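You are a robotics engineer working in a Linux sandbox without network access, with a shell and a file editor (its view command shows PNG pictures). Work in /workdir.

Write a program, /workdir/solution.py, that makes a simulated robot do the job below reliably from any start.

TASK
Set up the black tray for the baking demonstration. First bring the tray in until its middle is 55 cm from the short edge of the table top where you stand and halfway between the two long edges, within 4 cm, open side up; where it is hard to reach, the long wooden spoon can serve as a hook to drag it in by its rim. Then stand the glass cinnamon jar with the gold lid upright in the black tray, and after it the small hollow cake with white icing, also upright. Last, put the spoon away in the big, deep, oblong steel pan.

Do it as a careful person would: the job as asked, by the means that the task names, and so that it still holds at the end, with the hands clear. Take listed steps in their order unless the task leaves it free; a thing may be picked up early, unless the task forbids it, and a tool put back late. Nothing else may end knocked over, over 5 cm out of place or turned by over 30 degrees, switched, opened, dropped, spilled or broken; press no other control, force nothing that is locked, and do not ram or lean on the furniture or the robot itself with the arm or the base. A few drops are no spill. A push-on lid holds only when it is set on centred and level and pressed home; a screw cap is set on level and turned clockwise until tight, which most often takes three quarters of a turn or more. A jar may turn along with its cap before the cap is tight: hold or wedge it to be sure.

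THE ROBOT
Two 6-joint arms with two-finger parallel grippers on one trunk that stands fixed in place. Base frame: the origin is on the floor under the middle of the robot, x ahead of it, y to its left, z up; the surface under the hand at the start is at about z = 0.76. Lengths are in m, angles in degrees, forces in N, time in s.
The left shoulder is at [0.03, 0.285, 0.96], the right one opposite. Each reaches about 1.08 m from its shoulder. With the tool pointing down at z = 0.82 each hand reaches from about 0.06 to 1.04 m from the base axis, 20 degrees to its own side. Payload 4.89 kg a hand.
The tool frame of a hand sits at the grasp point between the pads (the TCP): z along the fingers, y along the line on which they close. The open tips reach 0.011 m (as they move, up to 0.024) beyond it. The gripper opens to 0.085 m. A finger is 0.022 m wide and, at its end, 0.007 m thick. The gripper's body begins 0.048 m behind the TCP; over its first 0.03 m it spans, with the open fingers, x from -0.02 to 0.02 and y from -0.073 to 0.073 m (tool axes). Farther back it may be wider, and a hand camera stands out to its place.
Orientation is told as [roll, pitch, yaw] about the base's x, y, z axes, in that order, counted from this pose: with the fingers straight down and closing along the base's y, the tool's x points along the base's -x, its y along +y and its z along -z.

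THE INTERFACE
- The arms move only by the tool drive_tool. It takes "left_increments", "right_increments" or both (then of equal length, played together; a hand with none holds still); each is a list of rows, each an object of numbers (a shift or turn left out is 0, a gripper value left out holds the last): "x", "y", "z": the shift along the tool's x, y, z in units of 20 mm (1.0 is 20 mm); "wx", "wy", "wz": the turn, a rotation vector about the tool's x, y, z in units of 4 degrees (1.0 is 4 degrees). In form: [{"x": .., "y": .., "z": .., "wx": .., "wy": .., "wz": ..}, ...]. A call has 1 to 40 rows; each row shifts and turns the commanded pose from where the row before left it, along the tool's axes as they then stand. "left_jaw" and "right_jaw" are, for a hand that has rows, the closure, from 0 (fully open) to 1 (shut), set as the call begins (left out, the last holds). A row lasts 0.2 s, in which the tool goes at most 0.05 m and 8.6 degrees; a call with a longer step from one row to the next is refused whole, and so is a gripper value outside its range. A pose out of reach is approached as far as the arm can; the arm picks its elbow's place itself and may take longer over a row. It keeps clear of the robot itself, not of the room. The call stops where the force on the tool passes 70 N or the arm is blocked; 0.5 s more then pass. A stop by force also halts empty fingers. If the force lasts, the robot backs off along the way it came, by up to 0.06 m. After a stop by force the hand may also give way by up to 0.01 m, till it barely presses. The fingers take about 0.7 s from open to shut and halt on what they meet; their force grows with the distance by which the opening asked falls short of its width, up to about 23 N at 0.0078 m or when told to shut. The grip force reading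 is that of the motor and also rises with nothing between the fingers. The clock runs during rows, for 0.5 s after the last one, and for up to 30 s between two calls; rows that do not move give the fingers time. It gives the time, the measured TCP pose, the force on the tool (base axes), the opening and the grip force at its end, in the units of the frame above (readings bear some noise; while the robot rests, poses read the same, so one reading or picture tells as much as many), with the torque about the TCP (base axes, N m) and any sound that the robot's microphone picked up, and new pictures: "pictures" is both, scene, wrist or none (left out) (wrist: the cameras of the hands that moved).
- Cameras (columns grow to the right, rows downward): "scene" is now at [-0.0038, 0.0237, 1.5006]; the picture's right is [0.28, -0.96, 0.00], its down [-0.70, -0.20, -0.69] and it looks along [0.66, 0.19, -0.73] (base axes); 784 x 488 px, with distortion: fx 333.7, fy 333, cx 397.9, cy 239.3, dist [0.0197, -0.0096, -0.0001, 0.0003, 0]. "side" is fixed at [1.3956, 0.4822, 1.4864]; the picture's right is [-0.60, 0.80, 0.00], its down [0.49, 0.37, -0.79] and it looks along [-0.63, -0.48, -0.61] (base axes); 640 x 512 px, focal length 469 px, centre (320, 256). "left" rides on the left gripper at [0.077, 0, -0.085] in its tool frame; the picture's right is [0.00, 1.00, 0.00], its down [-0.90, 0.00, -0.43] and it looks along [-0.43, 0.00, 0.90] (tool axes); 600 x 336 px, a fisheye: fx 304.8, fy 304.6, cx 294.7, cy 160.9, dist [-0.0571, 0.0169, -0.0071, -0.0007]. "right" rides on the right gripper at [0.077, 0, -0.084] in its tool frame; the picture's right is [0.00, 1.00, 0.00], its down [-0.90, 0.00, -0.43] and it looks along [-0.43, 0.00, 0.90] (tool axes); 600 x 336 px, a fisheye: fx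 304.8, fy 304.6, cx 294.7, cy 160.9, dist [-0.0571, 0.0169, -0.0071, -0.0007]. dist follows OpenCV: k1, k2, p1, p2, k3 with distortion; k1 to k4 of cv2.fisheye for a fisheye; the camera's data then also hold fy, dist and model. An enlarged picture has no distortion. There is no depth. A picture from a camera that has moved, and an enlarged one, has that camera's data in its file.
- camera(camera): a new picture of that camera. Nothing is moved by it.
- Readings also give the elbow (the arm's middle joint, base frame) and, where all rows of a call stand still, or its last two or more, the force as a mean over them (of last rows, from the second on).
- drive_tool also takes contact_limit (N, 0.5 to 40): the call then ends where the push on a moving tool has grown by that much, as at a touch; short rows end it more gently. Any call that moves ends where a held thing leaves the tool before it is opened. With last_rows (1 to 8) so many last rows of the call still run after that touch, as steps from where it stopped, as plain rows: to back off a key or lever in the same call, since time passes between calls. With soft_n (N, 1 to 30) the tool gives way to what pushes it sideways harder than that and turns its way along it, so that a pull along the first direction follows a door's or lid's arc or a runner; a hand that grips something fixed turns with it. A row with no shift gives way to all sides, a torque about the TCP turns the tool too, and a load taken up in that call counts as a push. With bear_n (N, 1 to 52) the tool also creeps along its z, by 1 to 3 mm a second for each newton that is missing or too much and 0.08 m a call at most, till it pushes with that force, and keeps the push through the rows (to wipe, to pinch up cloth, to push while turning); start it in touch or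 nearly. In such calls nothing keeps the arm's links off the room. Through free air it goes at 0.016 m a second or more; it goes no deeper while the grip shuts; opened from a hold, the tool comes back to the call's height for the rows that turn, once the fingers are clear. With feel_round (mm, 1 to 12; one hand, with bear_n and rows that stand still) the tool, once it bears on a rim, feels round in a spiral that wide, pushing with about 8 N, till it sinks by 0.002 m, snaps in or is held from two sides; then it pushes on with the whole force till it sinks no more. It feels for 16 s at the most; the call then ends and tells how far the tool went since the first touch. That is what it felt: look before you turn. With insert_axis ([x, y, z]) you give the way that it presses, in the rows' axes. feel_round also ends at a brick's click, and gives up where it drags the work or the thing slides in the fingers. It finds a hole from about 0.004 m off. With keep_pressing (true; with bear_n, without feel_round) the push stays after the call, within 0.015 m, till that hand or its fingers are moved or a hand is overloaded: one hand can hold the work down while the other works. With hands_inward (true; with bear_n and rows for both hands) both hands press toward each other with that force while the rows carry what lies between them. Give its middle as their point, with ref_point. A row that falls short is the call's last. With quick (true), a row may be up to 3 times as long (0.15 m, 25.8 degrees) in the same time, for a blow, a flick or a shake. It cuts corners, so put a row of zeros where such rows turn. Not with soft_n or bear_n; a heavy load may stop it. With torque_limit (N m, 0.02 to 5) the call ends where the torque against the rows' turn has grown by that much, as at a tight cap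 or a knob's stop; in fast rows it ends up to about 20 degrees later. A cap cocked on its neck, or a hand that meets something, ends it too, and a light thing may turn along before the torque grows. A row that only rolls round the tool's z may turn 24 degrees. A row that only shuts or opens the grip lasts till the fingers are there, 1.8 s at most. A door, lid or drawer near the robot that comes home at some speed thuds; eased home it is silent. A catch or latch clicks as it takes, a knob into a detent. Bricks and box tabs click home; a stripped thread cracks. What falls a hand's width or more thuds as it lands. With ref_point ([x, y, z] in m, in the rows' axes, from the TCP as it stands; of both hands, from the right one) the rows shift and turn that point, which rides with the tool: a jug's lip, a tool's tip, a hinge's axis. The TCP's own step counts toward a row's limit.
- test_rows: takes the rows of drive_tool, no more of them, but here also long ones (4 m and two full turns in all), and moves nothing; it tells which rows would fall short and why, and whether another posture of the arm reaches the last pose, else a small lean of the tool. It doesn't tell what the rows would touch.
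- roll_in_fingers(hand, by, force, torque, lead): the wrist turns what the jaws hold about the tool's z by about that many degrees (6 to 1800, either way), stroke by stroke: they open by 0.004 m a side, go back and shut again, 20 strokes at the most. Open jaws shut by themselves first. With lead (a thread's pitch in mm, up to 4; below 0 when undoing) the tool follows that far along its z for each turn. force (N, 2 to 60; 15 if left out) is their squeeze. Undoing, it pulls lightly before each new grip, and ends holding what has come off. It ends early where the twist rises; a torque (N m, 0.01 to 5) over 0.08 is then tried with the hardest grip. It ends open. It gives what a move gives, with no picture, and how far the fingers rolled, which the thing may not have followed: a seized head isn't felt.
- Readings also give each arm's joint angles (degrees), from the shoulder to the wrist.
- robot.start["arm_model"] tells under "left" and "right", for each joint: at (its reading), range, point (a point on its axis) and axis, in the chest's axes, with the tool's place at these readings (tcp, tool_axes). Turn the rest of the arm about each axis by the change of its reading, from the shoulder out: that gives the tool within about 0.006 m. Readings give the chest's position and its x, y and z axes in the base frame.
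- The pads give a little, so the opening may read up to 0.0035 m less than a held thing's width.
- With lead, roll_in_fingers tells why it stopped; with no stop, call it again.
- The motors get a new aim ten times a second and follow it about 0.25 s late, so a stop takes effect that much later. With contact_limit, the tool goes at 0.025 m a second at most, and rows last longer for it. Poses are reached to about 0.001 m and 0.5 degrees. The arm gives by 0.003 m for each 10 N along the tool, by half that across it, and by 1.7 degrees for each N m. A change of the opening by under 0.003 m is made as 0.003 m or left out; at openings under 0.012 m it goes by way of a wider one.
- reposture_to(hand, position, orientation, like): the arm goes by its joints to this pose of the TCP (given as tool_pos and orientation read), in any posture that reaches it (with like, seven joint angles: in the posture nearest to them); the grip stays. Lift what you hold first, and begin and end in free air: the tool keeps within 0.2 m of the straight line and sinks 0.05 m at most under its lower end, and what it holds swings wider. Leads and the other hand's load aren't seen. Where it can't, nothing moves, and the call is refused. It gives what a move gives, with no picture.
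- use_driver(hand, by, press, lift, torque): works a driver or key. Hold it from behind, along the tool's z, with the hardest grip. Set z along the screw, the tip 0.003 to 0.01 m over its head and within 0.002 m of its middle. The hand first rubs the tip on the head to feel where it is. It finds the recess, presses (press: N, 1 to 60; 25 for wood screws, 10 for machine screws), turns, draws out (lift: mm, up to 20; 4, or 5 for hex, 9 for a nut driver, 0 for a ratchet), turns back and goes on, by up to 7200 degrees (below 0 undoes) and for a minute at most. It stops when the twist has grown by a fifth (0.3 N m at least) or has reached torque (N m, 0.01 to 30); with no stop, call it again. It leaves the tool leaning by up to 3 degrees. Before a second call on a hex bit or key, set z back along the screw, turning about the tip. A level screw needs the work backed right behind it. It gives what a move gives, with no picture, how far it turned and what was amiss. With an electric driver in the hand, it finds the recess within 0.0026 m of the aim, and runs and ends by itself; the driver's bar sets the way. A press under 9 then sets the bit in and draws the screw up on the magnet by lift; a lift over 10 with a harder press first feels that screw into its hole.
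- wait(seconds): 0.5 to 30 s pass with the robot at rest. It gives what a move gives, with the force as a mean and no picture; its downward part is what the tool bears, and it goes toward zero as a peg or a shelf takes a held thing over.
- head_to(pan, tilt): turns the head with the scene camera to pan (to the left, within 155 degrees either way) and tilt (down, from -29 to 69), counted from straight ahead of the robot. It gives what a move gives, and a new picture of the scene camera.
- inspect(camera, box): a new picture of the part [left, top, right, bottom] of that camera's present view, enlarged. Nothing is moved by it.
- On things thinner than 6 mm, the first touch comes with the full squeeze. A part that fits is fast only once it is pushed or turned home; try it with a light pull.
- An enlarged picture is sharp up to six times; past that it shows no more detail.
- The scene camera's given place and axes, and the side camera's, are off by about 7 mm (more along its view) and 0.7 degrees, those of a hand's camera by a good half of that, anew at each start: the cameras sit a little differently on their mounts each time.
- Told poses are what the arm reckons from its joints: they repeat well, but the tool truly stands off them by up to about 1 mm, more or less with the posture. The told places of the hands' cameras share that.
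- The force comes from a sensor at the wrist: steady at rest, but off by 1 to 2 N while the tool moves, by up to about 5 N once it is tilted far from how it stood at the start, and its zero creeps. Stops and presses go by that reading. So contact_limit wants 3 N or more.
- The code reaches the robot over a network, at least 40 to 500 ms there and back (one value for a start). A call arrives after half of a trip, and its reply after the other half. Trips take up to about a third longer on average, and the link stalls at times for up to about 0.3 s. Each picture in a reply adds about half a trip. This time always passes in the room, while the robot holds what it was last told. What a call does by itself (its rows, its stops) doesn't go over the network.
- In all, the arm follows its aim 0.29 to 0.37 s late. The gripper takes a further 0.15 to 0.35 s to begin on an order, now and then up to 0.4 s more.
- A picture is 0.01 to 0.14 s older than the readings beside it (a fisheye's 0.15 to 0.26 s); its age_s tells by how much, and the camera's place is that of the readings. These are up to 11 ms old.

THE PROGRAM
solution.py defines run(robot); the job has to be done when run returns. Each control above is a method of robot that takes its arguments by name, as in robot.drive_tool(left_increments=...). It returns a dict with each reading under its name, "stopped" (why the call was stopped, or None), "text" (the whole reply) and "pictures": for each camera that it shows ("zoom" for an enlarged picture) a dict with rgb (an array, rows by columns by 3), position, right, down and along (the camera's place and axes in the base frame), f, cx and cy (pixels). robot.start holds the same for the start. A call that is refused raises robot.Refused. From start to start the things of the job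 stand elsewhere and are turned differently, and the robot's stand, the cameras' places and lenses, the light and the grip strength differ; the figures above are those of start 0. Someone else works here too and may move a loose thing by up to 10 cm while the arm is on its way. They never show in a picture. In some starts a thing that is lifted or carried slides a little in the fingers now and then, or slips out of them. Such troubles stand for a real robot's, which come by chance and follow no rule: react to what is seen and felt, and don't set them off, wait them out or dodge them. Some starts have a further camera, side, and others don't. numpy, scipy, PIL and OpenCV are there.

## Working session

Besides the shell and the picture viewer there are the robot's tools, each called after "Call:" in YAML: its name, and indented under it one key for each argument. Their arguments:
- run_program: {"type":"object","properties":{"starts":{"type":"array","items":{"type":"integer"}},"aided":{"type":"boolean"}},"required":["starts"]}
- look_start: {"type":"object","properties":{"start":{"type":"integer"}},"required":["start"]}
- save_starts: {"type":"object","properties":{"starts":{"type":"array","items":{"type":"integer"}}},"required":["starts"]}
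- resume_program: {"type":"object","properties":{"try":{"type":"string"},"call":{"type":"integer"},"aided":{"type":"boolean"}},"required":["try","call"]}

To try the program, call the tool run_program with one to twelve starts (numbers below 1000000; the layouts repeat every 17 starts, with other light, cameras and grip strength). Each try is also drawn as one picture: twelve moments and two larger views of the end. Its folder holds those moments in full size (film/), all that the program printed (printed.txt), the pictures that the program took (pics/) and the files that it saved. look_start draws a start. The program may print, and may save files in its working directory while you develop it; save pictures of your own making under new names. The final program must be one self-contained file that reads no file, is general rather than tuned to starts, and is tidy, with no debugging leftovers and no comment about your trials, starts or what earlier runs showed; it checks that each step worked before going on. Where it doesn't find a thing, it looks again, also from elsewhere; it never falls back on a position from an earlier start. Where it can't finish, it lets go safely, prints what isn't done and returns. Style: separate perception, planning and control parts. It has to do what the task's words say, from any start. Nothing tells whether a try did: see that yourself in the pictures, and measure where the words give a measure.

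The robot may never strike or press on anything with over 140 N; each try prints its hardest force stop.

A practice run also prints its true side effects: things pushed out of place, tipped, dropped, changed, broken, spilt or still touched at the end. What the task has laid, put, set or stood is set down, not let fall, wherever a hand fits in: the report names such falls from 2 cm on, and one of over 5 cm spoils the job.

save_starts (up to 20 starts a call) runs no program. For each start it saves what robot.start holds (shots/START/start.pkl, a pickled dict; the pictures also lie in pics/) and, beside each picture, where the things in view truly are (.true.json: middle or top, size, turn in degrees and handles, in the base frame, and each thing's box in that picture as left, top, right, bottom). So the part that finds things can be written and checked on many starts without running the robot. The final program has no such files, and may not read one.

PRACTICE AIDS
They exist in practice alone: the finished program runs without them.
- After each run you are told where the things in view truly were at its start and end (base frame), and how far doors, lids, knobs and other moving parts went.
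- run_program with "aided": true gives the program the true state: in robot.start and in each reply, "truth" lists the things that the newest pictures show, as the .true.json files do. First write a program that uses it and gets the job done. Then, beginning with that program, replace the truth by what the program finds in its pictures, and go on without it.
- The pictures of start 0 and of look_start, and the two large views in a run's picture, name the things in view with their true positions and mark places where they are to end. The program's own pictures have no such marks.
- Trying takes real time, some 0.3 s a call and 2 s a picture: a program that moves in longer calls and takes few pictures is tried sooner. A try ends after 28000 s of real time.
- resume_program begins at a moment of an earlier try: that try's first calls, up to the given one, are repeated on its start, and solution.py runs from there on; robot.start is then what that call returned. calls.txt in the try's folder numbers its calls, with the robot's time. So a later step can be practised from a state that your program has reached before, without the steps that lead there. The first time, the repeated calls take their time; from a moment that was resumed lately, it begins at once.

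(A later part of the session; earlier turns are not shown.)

```bash
cd /workdir; cat build.sh; wc -l dev/*.py; cat dev/base.py dev/perception.py
```

```text
#!/bin/bash
cd /workdir/dev
if [ "$1" = final ]; then cat base.py perception.py planning.py control.py job.py > ../solution.py
else cat base.py perception.py planning.py control.py job.py proxy.py ${1:-trace}.py > ../solution.py; fi
python -c "import ast;ast.parse(open('/workdir/solution.py').read())" && wc -l ../solution.py
   80 dev/aid0.py
  154 dev/base.py
  177 dev/control.py
   11 dev/ds.py
   22 dev/e1.py
   52 dev/e2.py
   16 dev/e3.py
    7 dev/e4.py
   61 dev/h.py
  281 dev/job.py
   94 dev/job0.py
  115 dev/p1.py
  279 dev/perception.py
  341 dev/planning.py
   22 dev/proxy.py
   26 dev/t_plan.py
   24 dev/t_plan2.py
   37 dev/trace.py
   40 dev/xlib.py
 1839 total
"""Set up the black tray for the baking demonstration.

The tray is drawn in by its rim, the cinnamon jar and the iced cake are stood in it,
and the wooden spoon is laid in the deep steel pan.

Parts: geometry, perception (pictures to poses), planning (poses to paths),
control (paths to robot calls) and the job itself. Lengths are in m and angles in degrees.
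A pose is a 4 x 4 matrix in the base frame.
"""
from collections import namedtuple
from contextlib import suppress
from functools import partial
from itertools import combinations, islice, product

import cv2
import numpy as np
from scipy.optimize import least_squares
from scipy.spatial.transform import Rotation

# ======================================================================================
# The things and their geometry
# ======================================================================================

TABLE_Z = 0.76
TABLE_WIDTH = 0.66
TRAY_GOAL = 0.55            # from the near short edge, on the table's middle line
UP = np.array([0.0, 0.0, 1.0])

# Each thing is a rounded rectangle drawn up along its z; its origin is the middle of its foot.
# 'floor' is the height of the inner floor of a thing that is open at the top.
Shape = namedtuple("Shape", "length width height corner floor")
SHAPES = {
    "tray": Shape(0.297, 0.217, 0.060, 0.012, 0.004),
    "jar": Shape(0.064, 0.064, 0.095, 0.032, None),
    "cake": Shape(0.058, 0.058, 0.085, 0.029, None),
    "spoon": Shape(0.299, 0.048, 0.016, 0.020, None),     # its x points to the bowl
    "pan": Shape(0.259, 0.194, 0.104, 0.006, 0.007),
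    "tub": Shape(0.130, 0.130, 0.069, 0.030, None),
}
WALL = 0.004


def make_pose(position, axes=np.eye(3)):
    position, axes = np.asarray(position, float), np.asarray(axes, float)
    pose = np.zeros(np.broadcast_shapes(position.shape[:-1], axes.shape[:-2]) + (4, 4))
    pose[..., :3, :3], pose[..., :3, 3], pose[..., 3, 3] = axes, position, 1.0
    return pose


def direction(heading):
    heading = np.radians(heading)
    return np.stack([np.cos(heading), np.sin(heading), np.zeros_like(heading)], -1)


def level_pose(x, y, z=TABLE_Z, yaw=0.0):
    """The pose of something that stands upright."""
    yaw = np.asarray(yaw, float)
    ahead = direction(yaw)
    axes = np.stack([ahead, direction(yaw + 90), np.broadcast_to(UP, ahead.shape)], -1)
    return make_pose(np.stack(np.broadcast_arrays(x, y, z), -1), axes)


def tool_pose(position, heading, tilt):
    """Fingers closing level and across the heading, leaning towards it by tilt from straight down."""
    heading, tilt = np.broadcast_arrays(np.asarray(heading, float), np.radians(tilt))
    z = np.sin(tilt)[..., None] * direction(heading) - np.cos(tilt)[..., None] * UP
    y = direction(heading + 90)
    return make_pose(position, np.stack([np.cross(y, z), y, z], -1))


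def inverse(pose):
    axes = np.swapaxes(pose[..., :3, :3], -1, -2)
    return make_pose(-np.einsum("...ij,...j->...i", axes, pose[..., :3, 3]), axes)


def apply(pose, points):
    """Points (..., n, 3) given in the pose's frame, in the base frame."""
    return np.asarray(points, float) @ np.swapaxes(pose[..., :3, :3], -1, -2) + pose[..., None, :3, 3]


def shifted(pose, shift):
    return make_pose(pose[..., :3, 3] + shift, pose[..., :3, :3])


def backed(pose, distance):
    """A tool pose drawn back along its fingers."""
    return shifted(pose, -distance * pose[..., :3, 2])


def place_of(pose):
    return pose[..., :3, 3]


def middle_of(name, pose):
    return place_of(pose) + pose[..., :3, 2] * SHAPES[name].height / 2


def yaw_of(pose):
    return np.degrees(np.arctan2(pose[..., 1, 0], pose[..., 0, 0]))


def is_upright(pose):
    return pose[2, 2] > 0.95


def wrap(angle, period=360.0):
    return (angle + period / 2) % period - period / 2


def gap(a, b):
    """The level distance between two poses."""
    return float(np.linalg.norm(place_of(a)[:2] - place_of(b)[:2]))


def turn_between(a, b):
    """The rotation vector, in a's axes and in radians, that turns pose a into pose b."""
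    return Rotation.from_matrix(a[:3, :3].T @ b[:3, :3]).as_rotvec()


def between(a, b, fractions):
    """Poses on the straight way from a to b."""
    fractions = np.asarray(fractions, float)[:, None]
    turns = Rotation.from_rotvec(fractions * turn_between(a, b)).as_matrix()
    return make_pose(place_of(a) + fractions * (place_of(b) - place_of(a)), a[:3, :3] @ turns)


def grid(*axes):
    """All combinations of the given values, as one flat array per axis."""
    return [a.ravel() for a in np.meshgrid(*axes, indexing="ij")]


def outline_distance(shape, xy):
    """Signed distance of points from a shape's outline, seen along its z."""
    q = np.abs(xy) - np.array([shape.length, shape.width]) / 2 + shape.corner
    return np.linalg.norm(np.maximum(q, 0), axis=-1) + np.minimum(q.max(-1), 0) - shape.corner


def outline(shape, z, spacing=0.01, inset=0.0):
    """Points round a shape's outline at a height, and their outward normals, in its own frame."""
    half = np.array([shape.length, shape.width]) / 2 - shape.corner
    radius = shape.corner - inset
    corners = [half * signs for signs in ((1, 1), (-1, 1), (-1, -1), (1, -1))]
    centres, headings = [], []
    for k, corner in enumerate(corners):
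        n = max(1, round(abs(radius) * np.pi / 2 / spacing))
        centres += [corner] * n
        headings += list(90 * k + 90 * (np.arange(n) + 0.5) / n)
        side = corners[(k + 1) % 4] - corner
        n = round(np.linalg.norm(side) / spacing)
        centres += [corner + side * (i + 0.5) / n for i in range(n)]
        headings += [90 * k + 90] * n
    normals = direction(np.array(headings, float))
    return np.column_stack([centres, np.full(len(centres), z)]) + radius * normals, normals



# ======================================================================================
# Perception
# ======================================================================================

class Picture:
    """A picture and its camera: turns points in the room into pixels, and pixels into rays."""

    def __init__(self, shot, mount=np.eye(4)):
        axes = Rotation.from_matrix(np.column_stack([shot["right"], shot["down"], shot["along"]])).as_matrix()
        self.told_pose = make_pose(shot["position"], axes)
        self.pose = self.told_pose @ mount
        self.focal = np.array([shot["f"], shot.get("fy", shot["f"])])
        self.centre = np.array([shot["cx"], shot["cy"]])
        k = shot.get("dist", np.zeros(5))
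        if shot.get("model") == "fisheye":
            self.angles = a = np.linspace(0, np.radians(60), 200)
            self.radii = a * (1 + k[0] * a ** 2 + k[1] * a ** 4 + k[2] * a ** 6 + k[3] * a ** 8)
        else:
            self.angles = np.linspace(0, np.radians(58), 200)
            r = np.tan(self.angles)
            self.radii = r * (1 + k[0] * r ** 2 + k[1] * r ** 4 + k[4] * r ** 6)
        self.rgb = np.asarray(shot["rgb"], np.float32)
        self.tones = tones_of(self.rgb)
        self.clear = np.ones(self.rgb.shape[:2], np.float32)

    def pixels(self, points):
        local = (points - place_of(self.pose)) @ self.pose[:3, :3]
        off_axis = np.hypot(local[..., 0], local[..., 1]) + 1e-9
        radius = np.interp(np.arctan2(off_axis, local[..., 2]), self.angles, self.radii, right=9.0)
        return local[..., :2] * (radius / off_axis)[..., None] * self.focal + self.centre

    def on_table(self, pixels, mount):
        """Where the pixels' rays meet the table, if the camera sits so on its mount."""
        pose = self.told_pose @ mount
        xy = (pixels - self.centre) / self.focal
        radius = np.linalg.norm(xy, axis=-1, keepdims=True) + 1e-9
        angle = np.interp(radius, self.radii, self.angles)
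        rays = np.concatenate([xy / radius * np.sin(angle), np.cos(angle)], -1) @ pose[:3, :3].T
        return place_of(pose) + rays * ((TABLE_Z - pose[2, 3]) / rays[:, 2:])

    def pixel_size(self, point):
        return np.linalg.norm(point - place_of(self.pose)) / self.focal[0]

    def sample(self, image, points):
        """An image's values where the points show, and whether they are in clear view."""
        pixels = self.pixels(points).astype(np.float32).reshape(-1, points.shape[-2], 2)
        values = cv2.remap(image, pixels, None, cv2.INTER_LINEAR, borderMode=cv2.BORDER_REPLICATE)
        clear = cv2.remap(self.clear, pixels, None, cv2.INTER_NEAREST)
        return values.reshape(points.shape[:-1]), clear.reshape(points.shape[:-1])

    def hide(self, points):
        """Leaves the area that the points span out of what is looked at."""
        pixels = np.clip(self.pixels(points), -500, 1500).astype(np.int32)
        cv2.fillConvexPoly(self.clear, cv2.convexHull(pixels), 0.0)

    def hide_thing(self, name, pose):
        parts = [edge[2:4] for edge in LOOKS[name].edges] if name == "spoon" else [outline(SHAPES[name], 0.0)]
        for points, normals in parts:
            foot = (points + 0.004 * normals) * (1, 1, 0)
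            self.hide(apply(pose, np.vstack([foot - 0.004 * UP, foot + (SHAPES[name].height + 0.004) * UP])))

    def hide_fingers(self, tool, opening):
        pad = opening / 2
        tip = list(product((-0.014, 0.014), (pad - 0.003, pad + 0.014), (-0.04, 0.021 - pad / 5)))
        links = list(product((-0.02, 0.021), (pad - 0.003, pad + 0.032), (-0.06, -0.024 - pad / 6)))
        for part, side in product((tip, links + [(0.021, 0.065, pad / 4 - 0.06)]), (-1, 1)):
            self.hide(apply(tool, np.array(part) * (1, side, 1)))


def tones_of(rgb):
    """Maps of the shades that tell the things apart, scaled so that a faint edge is a step of 1."""
    pixels = rgb[::4, ::4].reshape(-1, 3)
    greys = pixels[(pixels.min(1) > 0.72 * pixels.max(1)) & (pixels[:, 1] > 70) & (pixels.max(1) < 250)]
    cast = np.median(greys / greys[:, 1:2], 0) if len(greys) > 200 else np.ones(3, np.float32)
    rgb = rgb / cast
    red, green, blue = np.moveaxis(rgb, -1, 0)
    return {"dark": np.log(275 / ((red + green + blue) / 3 + 20)) / 0.2,
            "pale": np.maximum(2 * rgb.min(-1) - rgb.max(-1), 0) / 20,
            "tan": np.maximum(green - blue - 0.35 * (red - green), 0) / 8}


def level_grid(frame, xs, ys, height=0.0):
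    """A grid of points (rows along ys, columns along xs) at a height in a frame."""
    x, y = np.meshgrid(xs, ys)
    return apply(frame, np.stack([x, y, np.full(x.shape, height)], -1))


def peak_offset(before, at, after):
    """Where a parabola through three evenly spaced values has its top, in steps from the middle one."""
    return 0.5 * (after - before) / np.maximum(2 * at - before - after, 1e-6)


# ---- how the hand cameras sit ----

def matching_speckles(first, second, table, step=0.001, patch=16, search=30):
    """Pairs of pixels that show the same spot of the table top in two pictures."""
    points = level_grid(table, np.arange(-0.04, 0.7, step), np.arange(-0.37, 0.37, step))
    views, clear = zip(*(p.sample(p.tones["dark"], points) for p in (first, second)))
    views = [view - cv2.GaussianBlur(view, (0, 0), 5) for view in views]
    shared = cv2.erode(clear[0] * clear[1], np.ones((41, 41)))
    reach, pairs = patch + search, []
    for row, column in product(*(range(reach, size - reach, 25) for size in shared.shape)):
        if shared[row, column]:
            likeness = cv2.matchTemplate(views[1][row - reach:row + reach + 1, column - reach:column + reach + 1],
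                                         views[0][row - patch:row + patch + 1, column - patch:column + patch + 1],
                                         cv2.TM_CCOEFF_NORMED)
            _, best, _, (x, y) = cv2.minMaxLoc(likeness)
            if best > 0.6 and 0 < min(x, y) and max(x, y) < 2 * search:
                shift = (x - search + peak_offset(*likeness[y, x - 1:x + 2]),
                         y - search + peak_offset(*likeness[y - 1:y + 2, x]))
                pairs.append([points[row, column], points[row, column] + step * table[:3, :2] @ shift])
    pairs = np.reshape(pairs, (-1, 2, 3))
    return first.pixels(pairs[:, 0]), second.pixels(pairs[:, 1])


def find_mount(pictures, table):
    """How a hand camera truly sits on its mount: so that its pictures agree on the table's speckles."""
    matches = [(a, b, *matching_speckles(a, b, table)) for a, b in combinations(pictures, 2)]

    def mount(errors):          # in units of what is usual
        return make_pose(0.004 * errors[:3], Rotation.from_rotvec(0.4 * errors[3:], degrees=True).as_matrix())

    def apart(errors):          # in mm
        return 1000 * np.concatenate([a.on_table(in_a, mount(errors)) - b.on_table(in_b, mount(errors))
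                                      for a, b, in_a, in_b in matches])[:, :2]

    errors = np.zeros(6)
    for tolerance in (20.0, 5.0, 2.0, 1.0, 1.0):      # matches on things that stand on the table drop out
        trust = 0.4 / (1 + (apart(errors) ** 2).sum(1, keepdims=True) / tolerance ** 2)
        errors = least_squares(lambda e: np.append(trust * apart(e), e), errors).x
    return mount(errors)


# ---- how the things look ----

# A level edge of a thing; its normals point to the side that has less of the tone. The edges of a wall's
# face have a facing: their normals point towards the camera (1) or away (-1), offset from the wall's middle.
Edge = namedtuple("Edge", "tone weight points normals facing offset", defaults=(0, 0.0))
# Level points at which a thing shows at least so much of a tone.
Patch = namedtuple("Patch", "tone least points")
# step: the grain of a wide search; period: the turn after which the thing looks the same (0: any);
# sure: the score from which a match counts.
Look = namedtuple("Look", "edges patch step period sure")
Sighting = namedtuple("Sighting", "pose score share")       # share: how much of the edges was in view


def oval(x, half_length, half_width, z):
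    ring = direction(np.arange(0, 360, 2.0))
    normals = ring / (half_length, half_width, 1)
    return ring * (half_length, half_width, 0) + (x, 0, z), normals / np.linalg.norm(normals, axis=1, keepdims=True)


def lines(*segments):
    """Straight edges ((x, y), (x, y), z), each with its normal to the right."""
    points, normals = [], []
    for a, b, z in segments:
        along = np.subtract(b, a)
        n = int(np.linalg.norm(along) / 0.001)
        points.append(np.linspace((*a, z), (*b, z), n))
        normals.append(np.tile((along[1], -along[0], 0) / np.linalg.norm(along), (n, 1)))
    return np.vstack(points), np.vstack(normals)


def rim(name, z, inset=0.0):
    return outline(SHAPES[name], z, 0.001, inset)


SIDE = TABLE_WIDTH / 2
LOOKS = {
    "table": Look([Edge("pale", 0.6, *lines(((0, -SIDE), (1.0, -SIDE), 0), ((1.0, SIDE), (0, SIDE), 0))),
                   Edge("pale", 0.4, *lines(((0, SIDE), (0, -SIDE), 0)))],
                  Patch("pale", 2.0, lines(*(((x, -0.3), (x, 0.3), 0) for x in (0.012, 0.39)))[0]),
                  0.012, 360, 0.35),
    "tray": Look([Edge("dark", 0.6, *rim("tray", 0.059, 0.002), -1, 0.002), Edge("dark", 0.4, *rim("tray", 0.005, 0.002), 1, 0.002)],
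                 Patch("dark", 4.5, rim("tray", 0.05, 0.008)[0]), 0.008, 180, 0.40),
    "jar": Look([Edge("tan", 1.0, *oval(0, 0.0267, 0.0267, 0.095))],
                Patch("tan", 2.5, oval(0, 0.017, 0.017, 0.095)[0]), 0.003, 0, 0.47),
    "cake": Look([Edge("dark", 0.75, *oval(0, 0.0223, 0.0223, 0.085)), Edge("pale", 0.25, *oval(0, 0.029, 0.029, 0.082))],
                 Patch("dark", 3.5, oval(0, 0.015, 0.015, 0.085)[0]), 0.003, 0, 0.43),
    "spoon": Look([Edge("tan", 0.5, *oval(0.108, 0.042, 0.024, 0.013)),
                   Edge("tan", 0.5, *lines(((-0.147, -0.005), (0.06, -0.005), 0.006),
                                           ((0.06, 0.005), (-0.147, 0.005), 0.006)))],
                  Patch("tan", 2.0, oval(0.108, 0.025, 0.012, 0.01)[0]), 0.004, 360, 0.44),
    "pan": Look([Edge("dark", 0.6, *rim("pan", 0.104, 0.001), -1, -0.002), Edge("dark", 0.4, *rim("pan", 0.007, 0.002), 1, 0.002)],
                Patch("pale", 5.0, oval(0, 0.08, 0.05, 0.007)[0]), 0.005, 180, 0.36),
    "tub": Look([Edge("pale", 1.0, *rim("tub", 0.066))], Patch("pale", 6.0, rim("tub", 0.066, 0.02)[0]), 0.005, 90, 0.35),
}


# ---- finding them ----

def level_view(picture, tone, points, step):
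    """A tone as it shows at the points of a level grid, and which of them are in clear view."""
    grain = step / picture.pixel_size(points.mean((0, 1)))
    view, clear = picture.sample(cv2.GaussianBlur(picture.tones[tone], (0, 0), 0.4 * grain), points)
    view = cv2.GaussianBlur(view * clear, (0, 0), 0.8) / (cv2.GaussianBlur(clear, (0, 0), 0.8) + 1e-6)
    return view, cv2.erode(clear, np.ones((3, 3)))[..., None]


def evidence(pictures, mark, points, step):
    """What the pictures hold at the points of a level grid for an edge, or against a patch.

    For an edge that is the way in which its tone falls off, with a length below 1.
    """
    total, seen = 0.0, 0.0
    for picture in pictures:
        view, clear = level_view(picture, mark.tone, points, step)
        if isinstance(mark, Edge):
            fall = -2.5 * np.stack(np.gradient(view)[::-1], -1)
            total += clear * fall / (np.linalg.norm(fall, axis=-1, keepdims=True) + 1)
        else:
            total += clear * np.clip(2 * (view[..., None] / mark.least - 1), -1, 0)
        seen += clear
    return (total / np.maximum(seen, 1)).astype(np.float32)


def stencil(mark, yaw, camera, step, half):
    """An edge or patch, turned by yaw and spread on a grid that reaches half (x, y) steps from its origin."""
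    turn = level_pose(0, 0, 0, yaw)[:2, :2]
    places, values = mark.points[:, :2] @ turn.T, np.ones((len(mark.points), 1))
    if isinstance(mark, Edge):
        normals = mark.normals[:, :2] @ turn.T
        if mark.facing:
            normals *= mark.facing * np.sign(((camera - places) * normals).sum(1, keepdims=True))
        places, values = places + mark.offset * normals, mark.weight * normals
    places = places / step + half
    image = np.zeros((2 * half[1] + 1, 2 * half[0] + 1, values.shape[1]), np.float32)
    for corner in product((0, 1), repeat=2):
        cell = np.floor(places).astype(int) + corner
        np.add.at(image, (cell[:, 1], cell[:, 0]), values * (1 - np.abs(places - cell)).prod(1)[:, None])
    return image / len(places)


def match(pictures, marks, around, reach, step, yaws, count=1):
    """The poses within reach (x, y) of a pose, in its plane, at which the marks fit best, with their scores."""
    cells = np.ceil(np.multiply(reach, (1 / step, 1 / step))).astype(int)
    scores = np.zeros((len(yaws), 2 * cells[1] + 1, 2 * cells[0] + 1), np.float32)
    camera = place_of(inverse(around) @ pictures[0].pose)[:2]
    for mark in marks:
        half = np.abs(apply(level_pose(0, 0, 0, yaws), mark.points[::5])).max((0, 1))[:2]
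        half = np.ceil((half + 0.008) / step).astype(int) + 1
        points = level_grid(around, *(step * np.arange(-n, n + 1) for n in cells + half), mark.points[0, 2])
        field = evidence(pictures, mark, points, step)
        scores += [cv2.matchTemplate(field, stencil(mark, yaw, camera, step, half), cv2.TM_CCORR) for yaw in yaws]
    padded, found = np.pad(scores, 1, mode="edge"), []
    for _ in range(count):
        k, row, column = np.unravel_index(np.argmax(scores), scores.shape)
        near = padded[k:k + 3, row:row + 3, column:column + 3]
        yaw = np.interp(k + peak_offset(*near[:, 1, 1]), np.arange(len(yaws)), yaws)
        x, y = step * (np.clip([peak_offset(*near[1, 1]), peak_offset(*near[1, :, 1])], -1, 1) + (column, row) - cells)
        found.append((around @ level_pose(x, y, 0, yaw), float(near[1, 1, 1])))
        scores[:, max(row - 3, 0):row + 4, max(column - 3, 0):column + 4] = -1
    return found


def share_in_view(pictures, look, pose):
    shares = [np.max([p.sample(p.clear, apply(pose, edge.points))[1] for p in pictures], 0).mean()
              for edge in look.edges]
    return np.average(shares, weights=[edge.weight for edge in look.edges])


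def find(pictures, look, around, reach, turn=180.0):
    """Searches within reach (x, y) and turn of a pose, first coarsely and then finely."""
    radius = max(np.abs(edge.points[:, :2]).max() for edge in look.edges)

    def yaws(step, turn):
        turn = min(turn, look.period / 2)
        return np.linspace(-turn, turn, 2 * int(np.ceil(np.radians(turn) * radius / step / 1.6)) + 1)

    marks = look.edges + [look.patch]
    rough = match(pictures, marks, around, reach, look.step, yaws(look.step, turn), count=3)
    fine = max(look.step / 5, 0.8 * min(p.pixel_size(place_of(rough[0][0])) for p in pictures))
    slack = np.degrees(1.5 * look.step / radius)
    pose, score = max((match(pictures, marks, pose, 1.5 * look.step, fine, yaws(fine, slack))[0]
                       for pose, score in rough if score > rough[0][1] - 0.12), key=lambda found: found[1])
    share = share_in_view(pictures, look, pose)
    return Sighting(pose, score / max(share, 0.15), share)
```

```bash
cd /workdir; cat dev/planning.py
```

```text
# ======================================================================================
# Planning
# ======================================================================================

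OPEN = 0.085                # the widest opening of the fingers
OPENINGS = {"tray": 0.044, "jar": OPEN, "cake": OPEN, "spoon": 0.03}     # with which each thing is approached
APPROACH = 0.10             # how far back from a grip the hand waits and looks
CAMERA_IN_TOOL = np.array([0.077, 0.0, -0.085])
CAMERA_LOOKS = np.array([-0.43, 0.0, 0.903])
LEAST_ROOM = 0.004          # no plan passes closer than this to anything
AMPLE_ROOM = 0.03


def hand_spheres(opening):
    """Spheres (x, y, z, radius in the tool frame) that cover wrist, gripper and hand camera."""
    spheres = [(0, 0, z, 0.047) for z in (-0.27, -0.23, -0.19, -0.15)]
    spheres += [(0, 0, -0.118, 0.042), (0, 0, -0.09, 0.036), (0, 0, -0.068, 0.02)]
    spheres += [(0.08, 0, -0.095, 0.028), (0.05, 0, -0.115, 0.025)]
    for side in (-1, 1):
        pad = opening / 2 + 0.005
        spheres += [(0, side * pad, z, 0.009) for z in (0.008, -0.008)]
        spheres += [(0, side * (pad + 0.007), -0.026, 0.012), (0, side * (0.024 + 0.3 * opening), -0.046, 0.016),
                    (0, side * (0.04 + 0.18 * opening), -0.066, 0.02), (0, side * 0.035, -0.088, 0.024)]
    return np.array(spheres)


def cover_points(name):
    """Points on a thing's surface, in its own frame, for keeping it clear of others."""
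    shape = SHAPES[name]
    return np.vstack([outline(shape, z, 0.02)[0] for z in (0.0, shape.height / 2, shape.height)])


def distance_to(name, pose, points):
    """Signed distance of points from a thing; an open thing counts with its walls only."""
    shape = SHAPES[name]
    local = (points - place_of(pose)) @ pose[:3, :3]
    across = outline_distance(shape, local[..., :2])
    if shape.floor:
        across = np.abs(across + WALL / 2) - WALL / 2
    along = np.abs(local[..., 2] - shape.height / 2) - shape.height / 2
    return np.hypot(np.maximum(across, 0), np.maximum(along, 0)) + np.minimum(np.maximum(across, along), 0)


def room_from(things, points, radii=0.0):
    """The least free room between spheres (..., n, 3) and the given things."""
    room = np.full(points.shape[:-2], np.inf)
    for name, pose in things.items():
        room = np.minimum(room, (distance_to(name, pose, points) - radii).min(-1))
    return room


def without(things, *names):
    return {name: pose for name, pose in things.items() if name not in names}


class Arm:
    """Kinematics of one arm. The left one is worked out as the mirror image of a right one."""

    JOINTS = [0, 1, 3, 4, 5, 6]     # those of the seven readings that move

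    def __init__(self, side, start):
        model = start["arm_model"][side]
        self.side = side
        self.mirror = np.array([1.0, -1.0 if side == "left" else 1.0, 1.0])
        points = (np.array(model["point"]) + start["chest position"]) * self.mirror
        tcp = (np.array(model["tcp"]) + start["chest position"]) * self.mirror
        across = direction(model["at"][0] + 90.0)
        in_plane = points - np.outer(points @ across, across)
        self.base = points[0]
        self.upper = np.linalg.norm(in_plane[3] - in_plane[1])
        self.fore = np.linalg.norm(in_plane[4] - in_plane[3])
        self.wrist = abs((points[6] - points[5]) @ (np.array(model["axis"][5]) * self.mirror))
        self.upper_offset = (points[1] - self.base) @ across
        self.wrist_offset = (points[5] - self.base) @ across
        self.hand = (tcp - points[5]) @ (np.array(model["tool_axes"][2]) * self.mirror)
        self.limits = np.array(model["range"])[self.JOINTS] + [8.0, -8.0]
        self.limits[2, 0] = 6.0             # the elbow may come nearly straight
        self.limits[4] = 25.0, 155.0        # away from the wrist's singular postures

    def _links(self, joints):
        """Sideways axis, elbow, end of the forearm and wrist axis (mirrored frame)."""
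        q = np.radians(joints)
        ahead, across = direction(joints[..., 0]), direction(joints[..., 0] + 90)

        def leaning(angle):
            return np.sin(angle)[..., None] * ahead + np.cos(angle)[..., None] * UP

        elbow = self.base + self.upper * leaning(q[..., 1])
        forearm_end = elbow + self.fore * leaning(q[..., 1] + q[..., 2])
        return across, elbow, forearm_end, leaning(q[..., 1] + q[..., 2] - q[..., 3] + np.pi / 2)

    def pose_at(self, joints):
        across, _, forearm_end, axis = self._links(joints)
        swing, roll = np.radians(joints[..., 4:5] - 90), np.radians(joints[..., 5:6])
        z = np.cos(swing) * np.cross(across, axis) - np.sin(swing) * across
        x = -np.cos(roll) * axis - np.sin(roll) * np.cross(z, axis)
        tcp = forearm_end + self.wrist_offset * across + self.wrist * axis + self.hand * z
        x, z = x * self.mirror, z * self.mirror
        return make_pose(tcp * self.mirror, np.stack([x, np.cross(z, x), z], -1))

    def joints_for(self, poses):
        """Joint angles with the elbow up; a pose out of reach gets a straight elbow, beyond its limit."""
        x, z = poses[..., :3, 0] * self.mirror, poses[..., :3, 2] * self.mirror
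        centre = place_of(poses) * self.mirror - self.hand * z - self.base
        radius = np.maximum(np.hypot(centre[..., 0], centre[..., 1]), self.wrist_offset)
        heading = np.degrees(np.arctan2(centre[..., 1], centre[..., 0]) - np.arcsin(self.wrist_offset / radius))
        ahead, across = direction(heading), direction(heading + 90)
        swing = -np.arcsin(np.clip((z * across).sum(-1), -1, 1))
        lean = np.arctan2((z * ahead).sum(-1), -z[..., 2])
        axis = np.cos(lean)[..., None] * ahead + np.sin(lean)[..., None] * UP
        end = centre - self.wrist * axis
        out, up = (end * ahead).sum(-1), end[..., 2]
        cosine = (out ** 2 + up ** 2 - self.upper ** 2 - self.fore ** 2) / (2 * self.upper * self.fore)
        elbow = np.arccos(np.clip(cosine, -1, 1))
        shoulder = np.arctan2(out, up) - np.arctan2(self.fore * np.sin(elbow), self.upper + self.fore * np.cos(elbow))
        roll = np.arctan2(-(x * np.cross(z, axis)).sum(-1), -(x * axis).sum(-1))
        angles = np.degrees([shoulder, elbow, shoulder + elbow + lean, swing + np.pi / 2, roll])
        return np.stack([heading, *angles], -1)

    def spheres(self, joints, poses, opening):
        """Centres and radii of spheres that cover the arm from the elbow on."""
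        across, elbow, end, axis = self._links(joints)
        links = [(elbow + k * self.upper_offset * across, 0.065) for k in (0.0, 0.5, 1.0)]
        links += [(elbow + k * (end - elbow), 0.05) for k in np.linspace(0.15, 1.0, 8)]
        links += [(end + k * self.wrist_offset * across, 0.05) for k in (-0.15, 0.35, 0.7)]
        links += [(end + self.wrist_offset * across + k * axis, 0.05) for k in (-0.025, 0.02, 0.06)]
        hand = hand_spheres(opening)
        centres = np.stack([centre for centre, _ in links], -2) * self.mirror
        return (np.concatenate([centres, apply(poses, hand[:, :3])], -2),
                np.concatenate([[radius for _, radius in links], hand[:, 3]]))

    def merit(self, paths, things, opening):
        """How good each path (..., steps, 4, 4) is: 0 at best, minus infinity where it can't be done."""
        joints = self.joints_for(paths)
        slack = np.minimum(joints - self.limits[:, 0], self.limits[:, 1] - joints).min(-2)
        jump = np.abs(np.diff(joints, axis=-2)).max((-1, -2), initial=0.0)
        possible = (slack.min(-1) > 0) & (jump < 60)
        merit = np.full(possible.shape, -np.inf)
        centres, radii = self.spheres(joints[possible], paths[possible], opening)
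        bulky = radii > 0.01                # the finger tips alone may come down to the table
        over_table = (centres[..., bulky, 2] - radii[bulky]).min(-1) - TABLE_Z
        room = np.minimum(room_from(things, centres, radii), over_table).min(-1)
        cramped = np.maximum(1 - room / AMPLE_ROOM, 0) ** 2
        strained = (np.maximum(1 - slack[possible] / [10, 10, 20, 10, 15, 10], 0) ** 2).sum(-1)
        merit[possible] = np.where(room > LEAST_ROOM, -3 * cramped - strained, -np.inf)
        return merit

    def rest_pose(self):
        """High at the arm's own side, out of the head camera's view of the table."""
        return self.pose_at(np.array([-28.0, -15.0, 100.0, 85.0, 90.0, 0.0]))

    def free_way(self, start, goal, things, opening):
        """Legs (arrays of poses) through free air, even in the joints; by a raised posture if need be."""
        first, last = self.joints_for(start), self.joints_for(goal)

        def raised(joints):
            return np.array([joints[0], min(joints[1], 15.0), 85.0, min(joints[1], 15.0) + 85.0, 90.0, joints[5]])

        def leg(a, b):
            return a + np.linspace(0, 1, 41)[:, None] * (b - a)

        def room(joints):
            centres, radii = self.spheres(joints, self.pose_at(joints), opening)
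            over_table = (centres[..., 2] - radii).min(-1) - TABLE_Z
            return np.minimum(room_from(things, centres, radii), over_table)

        wanted = min(AMPLE_ROOM, room(np.array([first, last])).min() - 0.002)
        ways = [[leg(first, last)], [leg(first, raised(first)), leg(raised(first), last)],
                [leg(first, raised(last)), leg(raised(last), last)],
                [leg(first, raised(first)), leg(raised(first), raised(last)), leg(raised(last), last)]]
        way = max(ways, key=lambda legs: min(wanted, *(room(joints).min() for joints in legs)))
        return [self.pose_at(joints) for joints in way]


def approach_path(grips):
    """Poses from the waiting place in to each grip."""
    return np.stack([backed(grips, d) for d in np.linspace(APPROACH, 0, 5)], -3)


def turned_about(pose, pivot, shift, angle, fractions):
    """The path of a pose that is turned about an upright axis through pivot while it is shifted."""
    fractions = np.asarray(fractions, float)
    moved = pivot + fractions[:, None] * shift
    return level_pose(*moved.T, fractions * angle) @ shifted(pose, -pivot)


def plan_view(arm, target, things, now, distance=0.30, heading=None):
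    """A tool pose from which the hand camera looks down on a point; returns (merit, pose)."""
    headings, tilts, ranges = grid(np.arange(-180, 180, 15.0), np.arange(-60, 31, 10.0),
                                   distance * np.array([0.85, 1.0, 1.2]))
    poses = tool_pose(np.zeros(3), headings, tilts)
    looks = poses[:, :3, :3] @ CAMERA_LOOKS
    poses = shifted(poses, target - ranges[:, None] * looks - poses[:, :3, :3] @ CAMERA_IN_TOOL)
    slant = np.degrees(np.arccos(-looks[:, 2]))
    merit = arm.merit(poses[:, None], things, OPEN) - (slant / 30) ** 2 - 3 * np.abs(ranges / distance - 1)
    merit -= np.abs(arm.joints_for(poses) - arm.joints_for(now)).max(-1) / 300
    if heading is not None:
        merit -= np.abs(wrap(headings - heading)) / 20
    best = np.argmax(merit)
    return merit[best], poses[best]


Plan = namedtuple("Plan", "merit side grip target")     # target: where the thing is to end


def best_of(plans):
    return max((plan for plan in plans if plan and np.isfinite(plan.merit)),
               key=lambda plan: plan.merit, default=None)


def likeness(grips, others):
    """How nearly each grip is one of the others, from 0 to 1 for each."""
    return sum(np.exp(-(np.linalg.norm(place_of(grips) - place_of(other), axis=-1) / 0.015) ** 2
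                      - 4 * ((grips - other)[:, :3, :3] ** 2).sum((1, 2))) for other in others)


def drag_path(tool, tray, target, steps=9):
    """The tool's path that slides the tray to the target pose."""
    return turned_about(tool, place_of(tray), place_of(target) - place_of(tray),
                        wrap(yaw_of(target) - yaw_of(tray)), np.linspace(0, 1, steps))


def rim_grips(tray):
    """Pinches of the tray's wall, and what each one costs."""
    shape = SHAPES["tray"]
    walls, along, flips, tilts = grid(np.arange(4), [-0.7, -0.35, 0.0, 0.35, 0.7], [0, 180],
                                      [-50.0, -35.0, -18.0, 0.0, 18.0, 35.0])
    out = np.where(walls % 2, shape.width, shape.length) / 2 - WALL / 2
    along = along * np.where(walls % 2, shape.length, shape.width) / 2
    places = direction(90.0 * walls) * out[:, None] + direction(90.0 * walls + 90) * along[:, None]
    places[:, 2] = shape.height - 0.02 + np.abs(tilts) / 4000
    return tray @ tool_pose(places, 90.0 * walls + 90 + flips, tilts), np.abs(tilts) / 40 + np.abs(along) * 12


def plan_drag(arm, things, blocked, goal, riders):
    """Where to pinch the tray and how it is to stand at the goal point."""
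    tray, others = things["tray"], without(things, "tray", *riders)
    grips, cost = rim_grips(tray)
    reach = arm.merit(approach_path(grips), things, OPENINGS["tray"]) - cost - 3 * likeness(grips, blocked)
    plans = []
    for turn in (0, -15, 15, -30, 30, -45, 45):
        target = level_pose(goal[0], goal[1], tray[2, 3], yaw_of(tray) + turn)
        room = room_from(others, apply(drag_path(tray, tray, target)[1:], cover_points("tray")))
        if room.min() < min(LEAST_ROOM, room_from(others, apply(tray, cover_points("tray")))):
            continue
        paths = drag_path(np.eye(4), tray, target) @ grips[:, None]
        paths = np.concatenate([paths, backed(paths[:, -1:], 0.06)], 1)
        merit = reach + arm.merit(paths, others, OPENINGS["tray"]) - abs(turn) / 30
        merit -= 3 * max(1 - room[-1] / 0.05, 0) ** 2 + 3 * max(1 - room.min() / AMPLE_ROOM, 0) ** 2
        best = np.argmax(merit)
        plans.append(Plan(merit[best], arm.side, grips[best], target))
    return best_of(plans)


def body_grips(name, pose):
    """Grips across a jar or cake that stands or lies, and what each one costs."""
    height = SHAPES[name].height
    if is_upright(pose):
        headings, tilts, short = grid(np.arange(-180, 180, 7.5), [-66, -62, -58, -54, -48, -40, -28, -15, 0, 15, 28],
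                                      [0.0, 0.008])
        places = place_of(pose) + (height - 0.028) * UP
        places = places - (short * np.sign(tilts))[:, None] * direction(headings)
        return tool_pose(places, headings, tilts), np.abs(tilts) / 50 + short * 150
    to_foot = np.degrees(np.arctan2(-pose[1, 2], -pose[0, 2]))
    flips, tilts = grid([1, -1], [25.0, 35.0, 45.0, 55.0])
    place = place_of(pose) + pose[:3, 2] * height * 0.62 + 0.003 * UP
    return tool_pose(place, to_foot + 90 * (1 - flips), tilts * flips), np.abs(tilts - 40) / 30


def spoon_grips(spoon):
    """Pinches of the handle near the spoon's balance point, with the hand camera towards the bowl."""
    along, tilts = grid([-0.05, -0.03, -0.01, 0.012, 0.03], [-30.0, -15.0, 0.0, 15.0])
    grips = tool_pose(along[:, None] * direction(0.0), 180.0, tilts)
    lowest = 0.024 * np.cos(np.radians(tilts)) + 0.011 * np.abs(np.sin(np.radians(tilts)))
    return spoon @ shifted(grips, (lowest + 0.0015)[:, None] * UP), np.abs(tilts) / 15 + np.abs(along - 0.012) * 20


def tray_spots(tray):
    """Upright poses on the tray's floor, well away from its walls, and what each one costs."""
    x, y, yaws = grid([-0.08, -0.06, 0.06, 0.08], [-0.035, 0.0, 0.035], np.arange(-180, 180, 15.0))
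    return tray @ level_pose(x, y, SHAPES["tray"].floor, yaws), np.abs(y) * 8 + (np.abs(x) - 0.06) * 10


def pan_spots(pan):
    """The spoon fits flat in the pan only from corner to corner."""
    yaws = np.array([35.5, -35.5, 144.5, -144.5])
    return pan @ level_pose(0.0, 0.0, SHAPES["pan"].floor, yaws), np.zeros(len(yaws))


def carry_legs(name, start, target, things):
    """A thing's way up, across and down: three arrays of its poses, no higher than they need be."""
    centre = make_pose([0, 0, SHAPES[name].height / 2])
    points = cover_points(name)
    for lift in np.arange(0.085, 0.17, 0.02):
        level = TABLE_Z + lift + SHAPES[name].height / 2
        a, b = (shifted(pose @ centre, (level - middle_of(name, pose)[2]) * UP) for pose in (start, target))
        across = between(a, b, np.linspace(0, 1, 17)) @ inverse(centre)
        if room_from(things, apply(across, points)).min() > 0.02:
            break
    steps = np.linspace(0, 1, 5)
    return between(start, across[0], steps), across, between(across[-1], target, steps)


def plan_set_down(arm, name, held, tool, spots, things):
    """The best spot for a thing whose pose in the tool frame is held; returns (merit, spot)."""
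    poses, cost = spots
    others, to_tool, opening = without(things, name), inverse(held), OPENINGS[name]
    tools = poses @ to_tool
    descents = np.stack([shifted(tools, rise * UP) for rise in (0.09, 0.06, 0.03, 0.0)], 1)
    merit = arm.merit(descents, others, opening) - cost
    if name != "spoon":
        room = room_from(others, apply(poses, cover_points(name)))
        merit -= np.where(room > 0.012, 3 * np.maximum(1 - room / 0.04, 0) ** 2, np.inf)
    merit -= np.abs(arm.joints_for(tools) - arm.joints_for(tool)).max(-1) / 150
    best = -np.inf, None
    for i in np.argsort(-merit)[:6]:
        if merit[i] > best[0]:
            path = np.concatenate(carry_legs(name, tool @ held, poses[i], others)) @ to_tool
            total = merit[i] + arm.merit(path[None], others, opening)[0] / 2
            best = max(best, (total, poses[i]), key=lambda pair: pair[0])
    return best


def plan_transfer(arm, things, blocked, name, spots):
    """How to grip a thing so that it can be set down at one of the spots."""
    pose = things[name]
    grips, cost = spoon_grips(pose) if name == "spoon" else body_grips(name, pose)
    merit = arm.merit(approach_path(grips), without(things, name), OPENINGS[name]) - cost - 3 * likeness(grips, blocked)
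    merit -= np.abs(arm.joints_for(grips)[:, 5]) / 400
    best, tried = None, {}
    for i in np.argsort(-merit):
        if not merit[i] > (best.merit + 0.3 if best else -np.inf):
            break
        kind = round(grips[i, 2, 0], 2), arm.joints_for(grips[i])[5] > 0
        tried[kind] = tried.get(kind, 0) + 1
        if tried[kind] <= 3:
            after, spot = plan_set_down(arm, name, inverse(grips[i]) @ pose, grips[i], spots, things)
            best = best_of([best, Plan(merit[i] + after, arm.side, grips[i], spot)])
    return best
```

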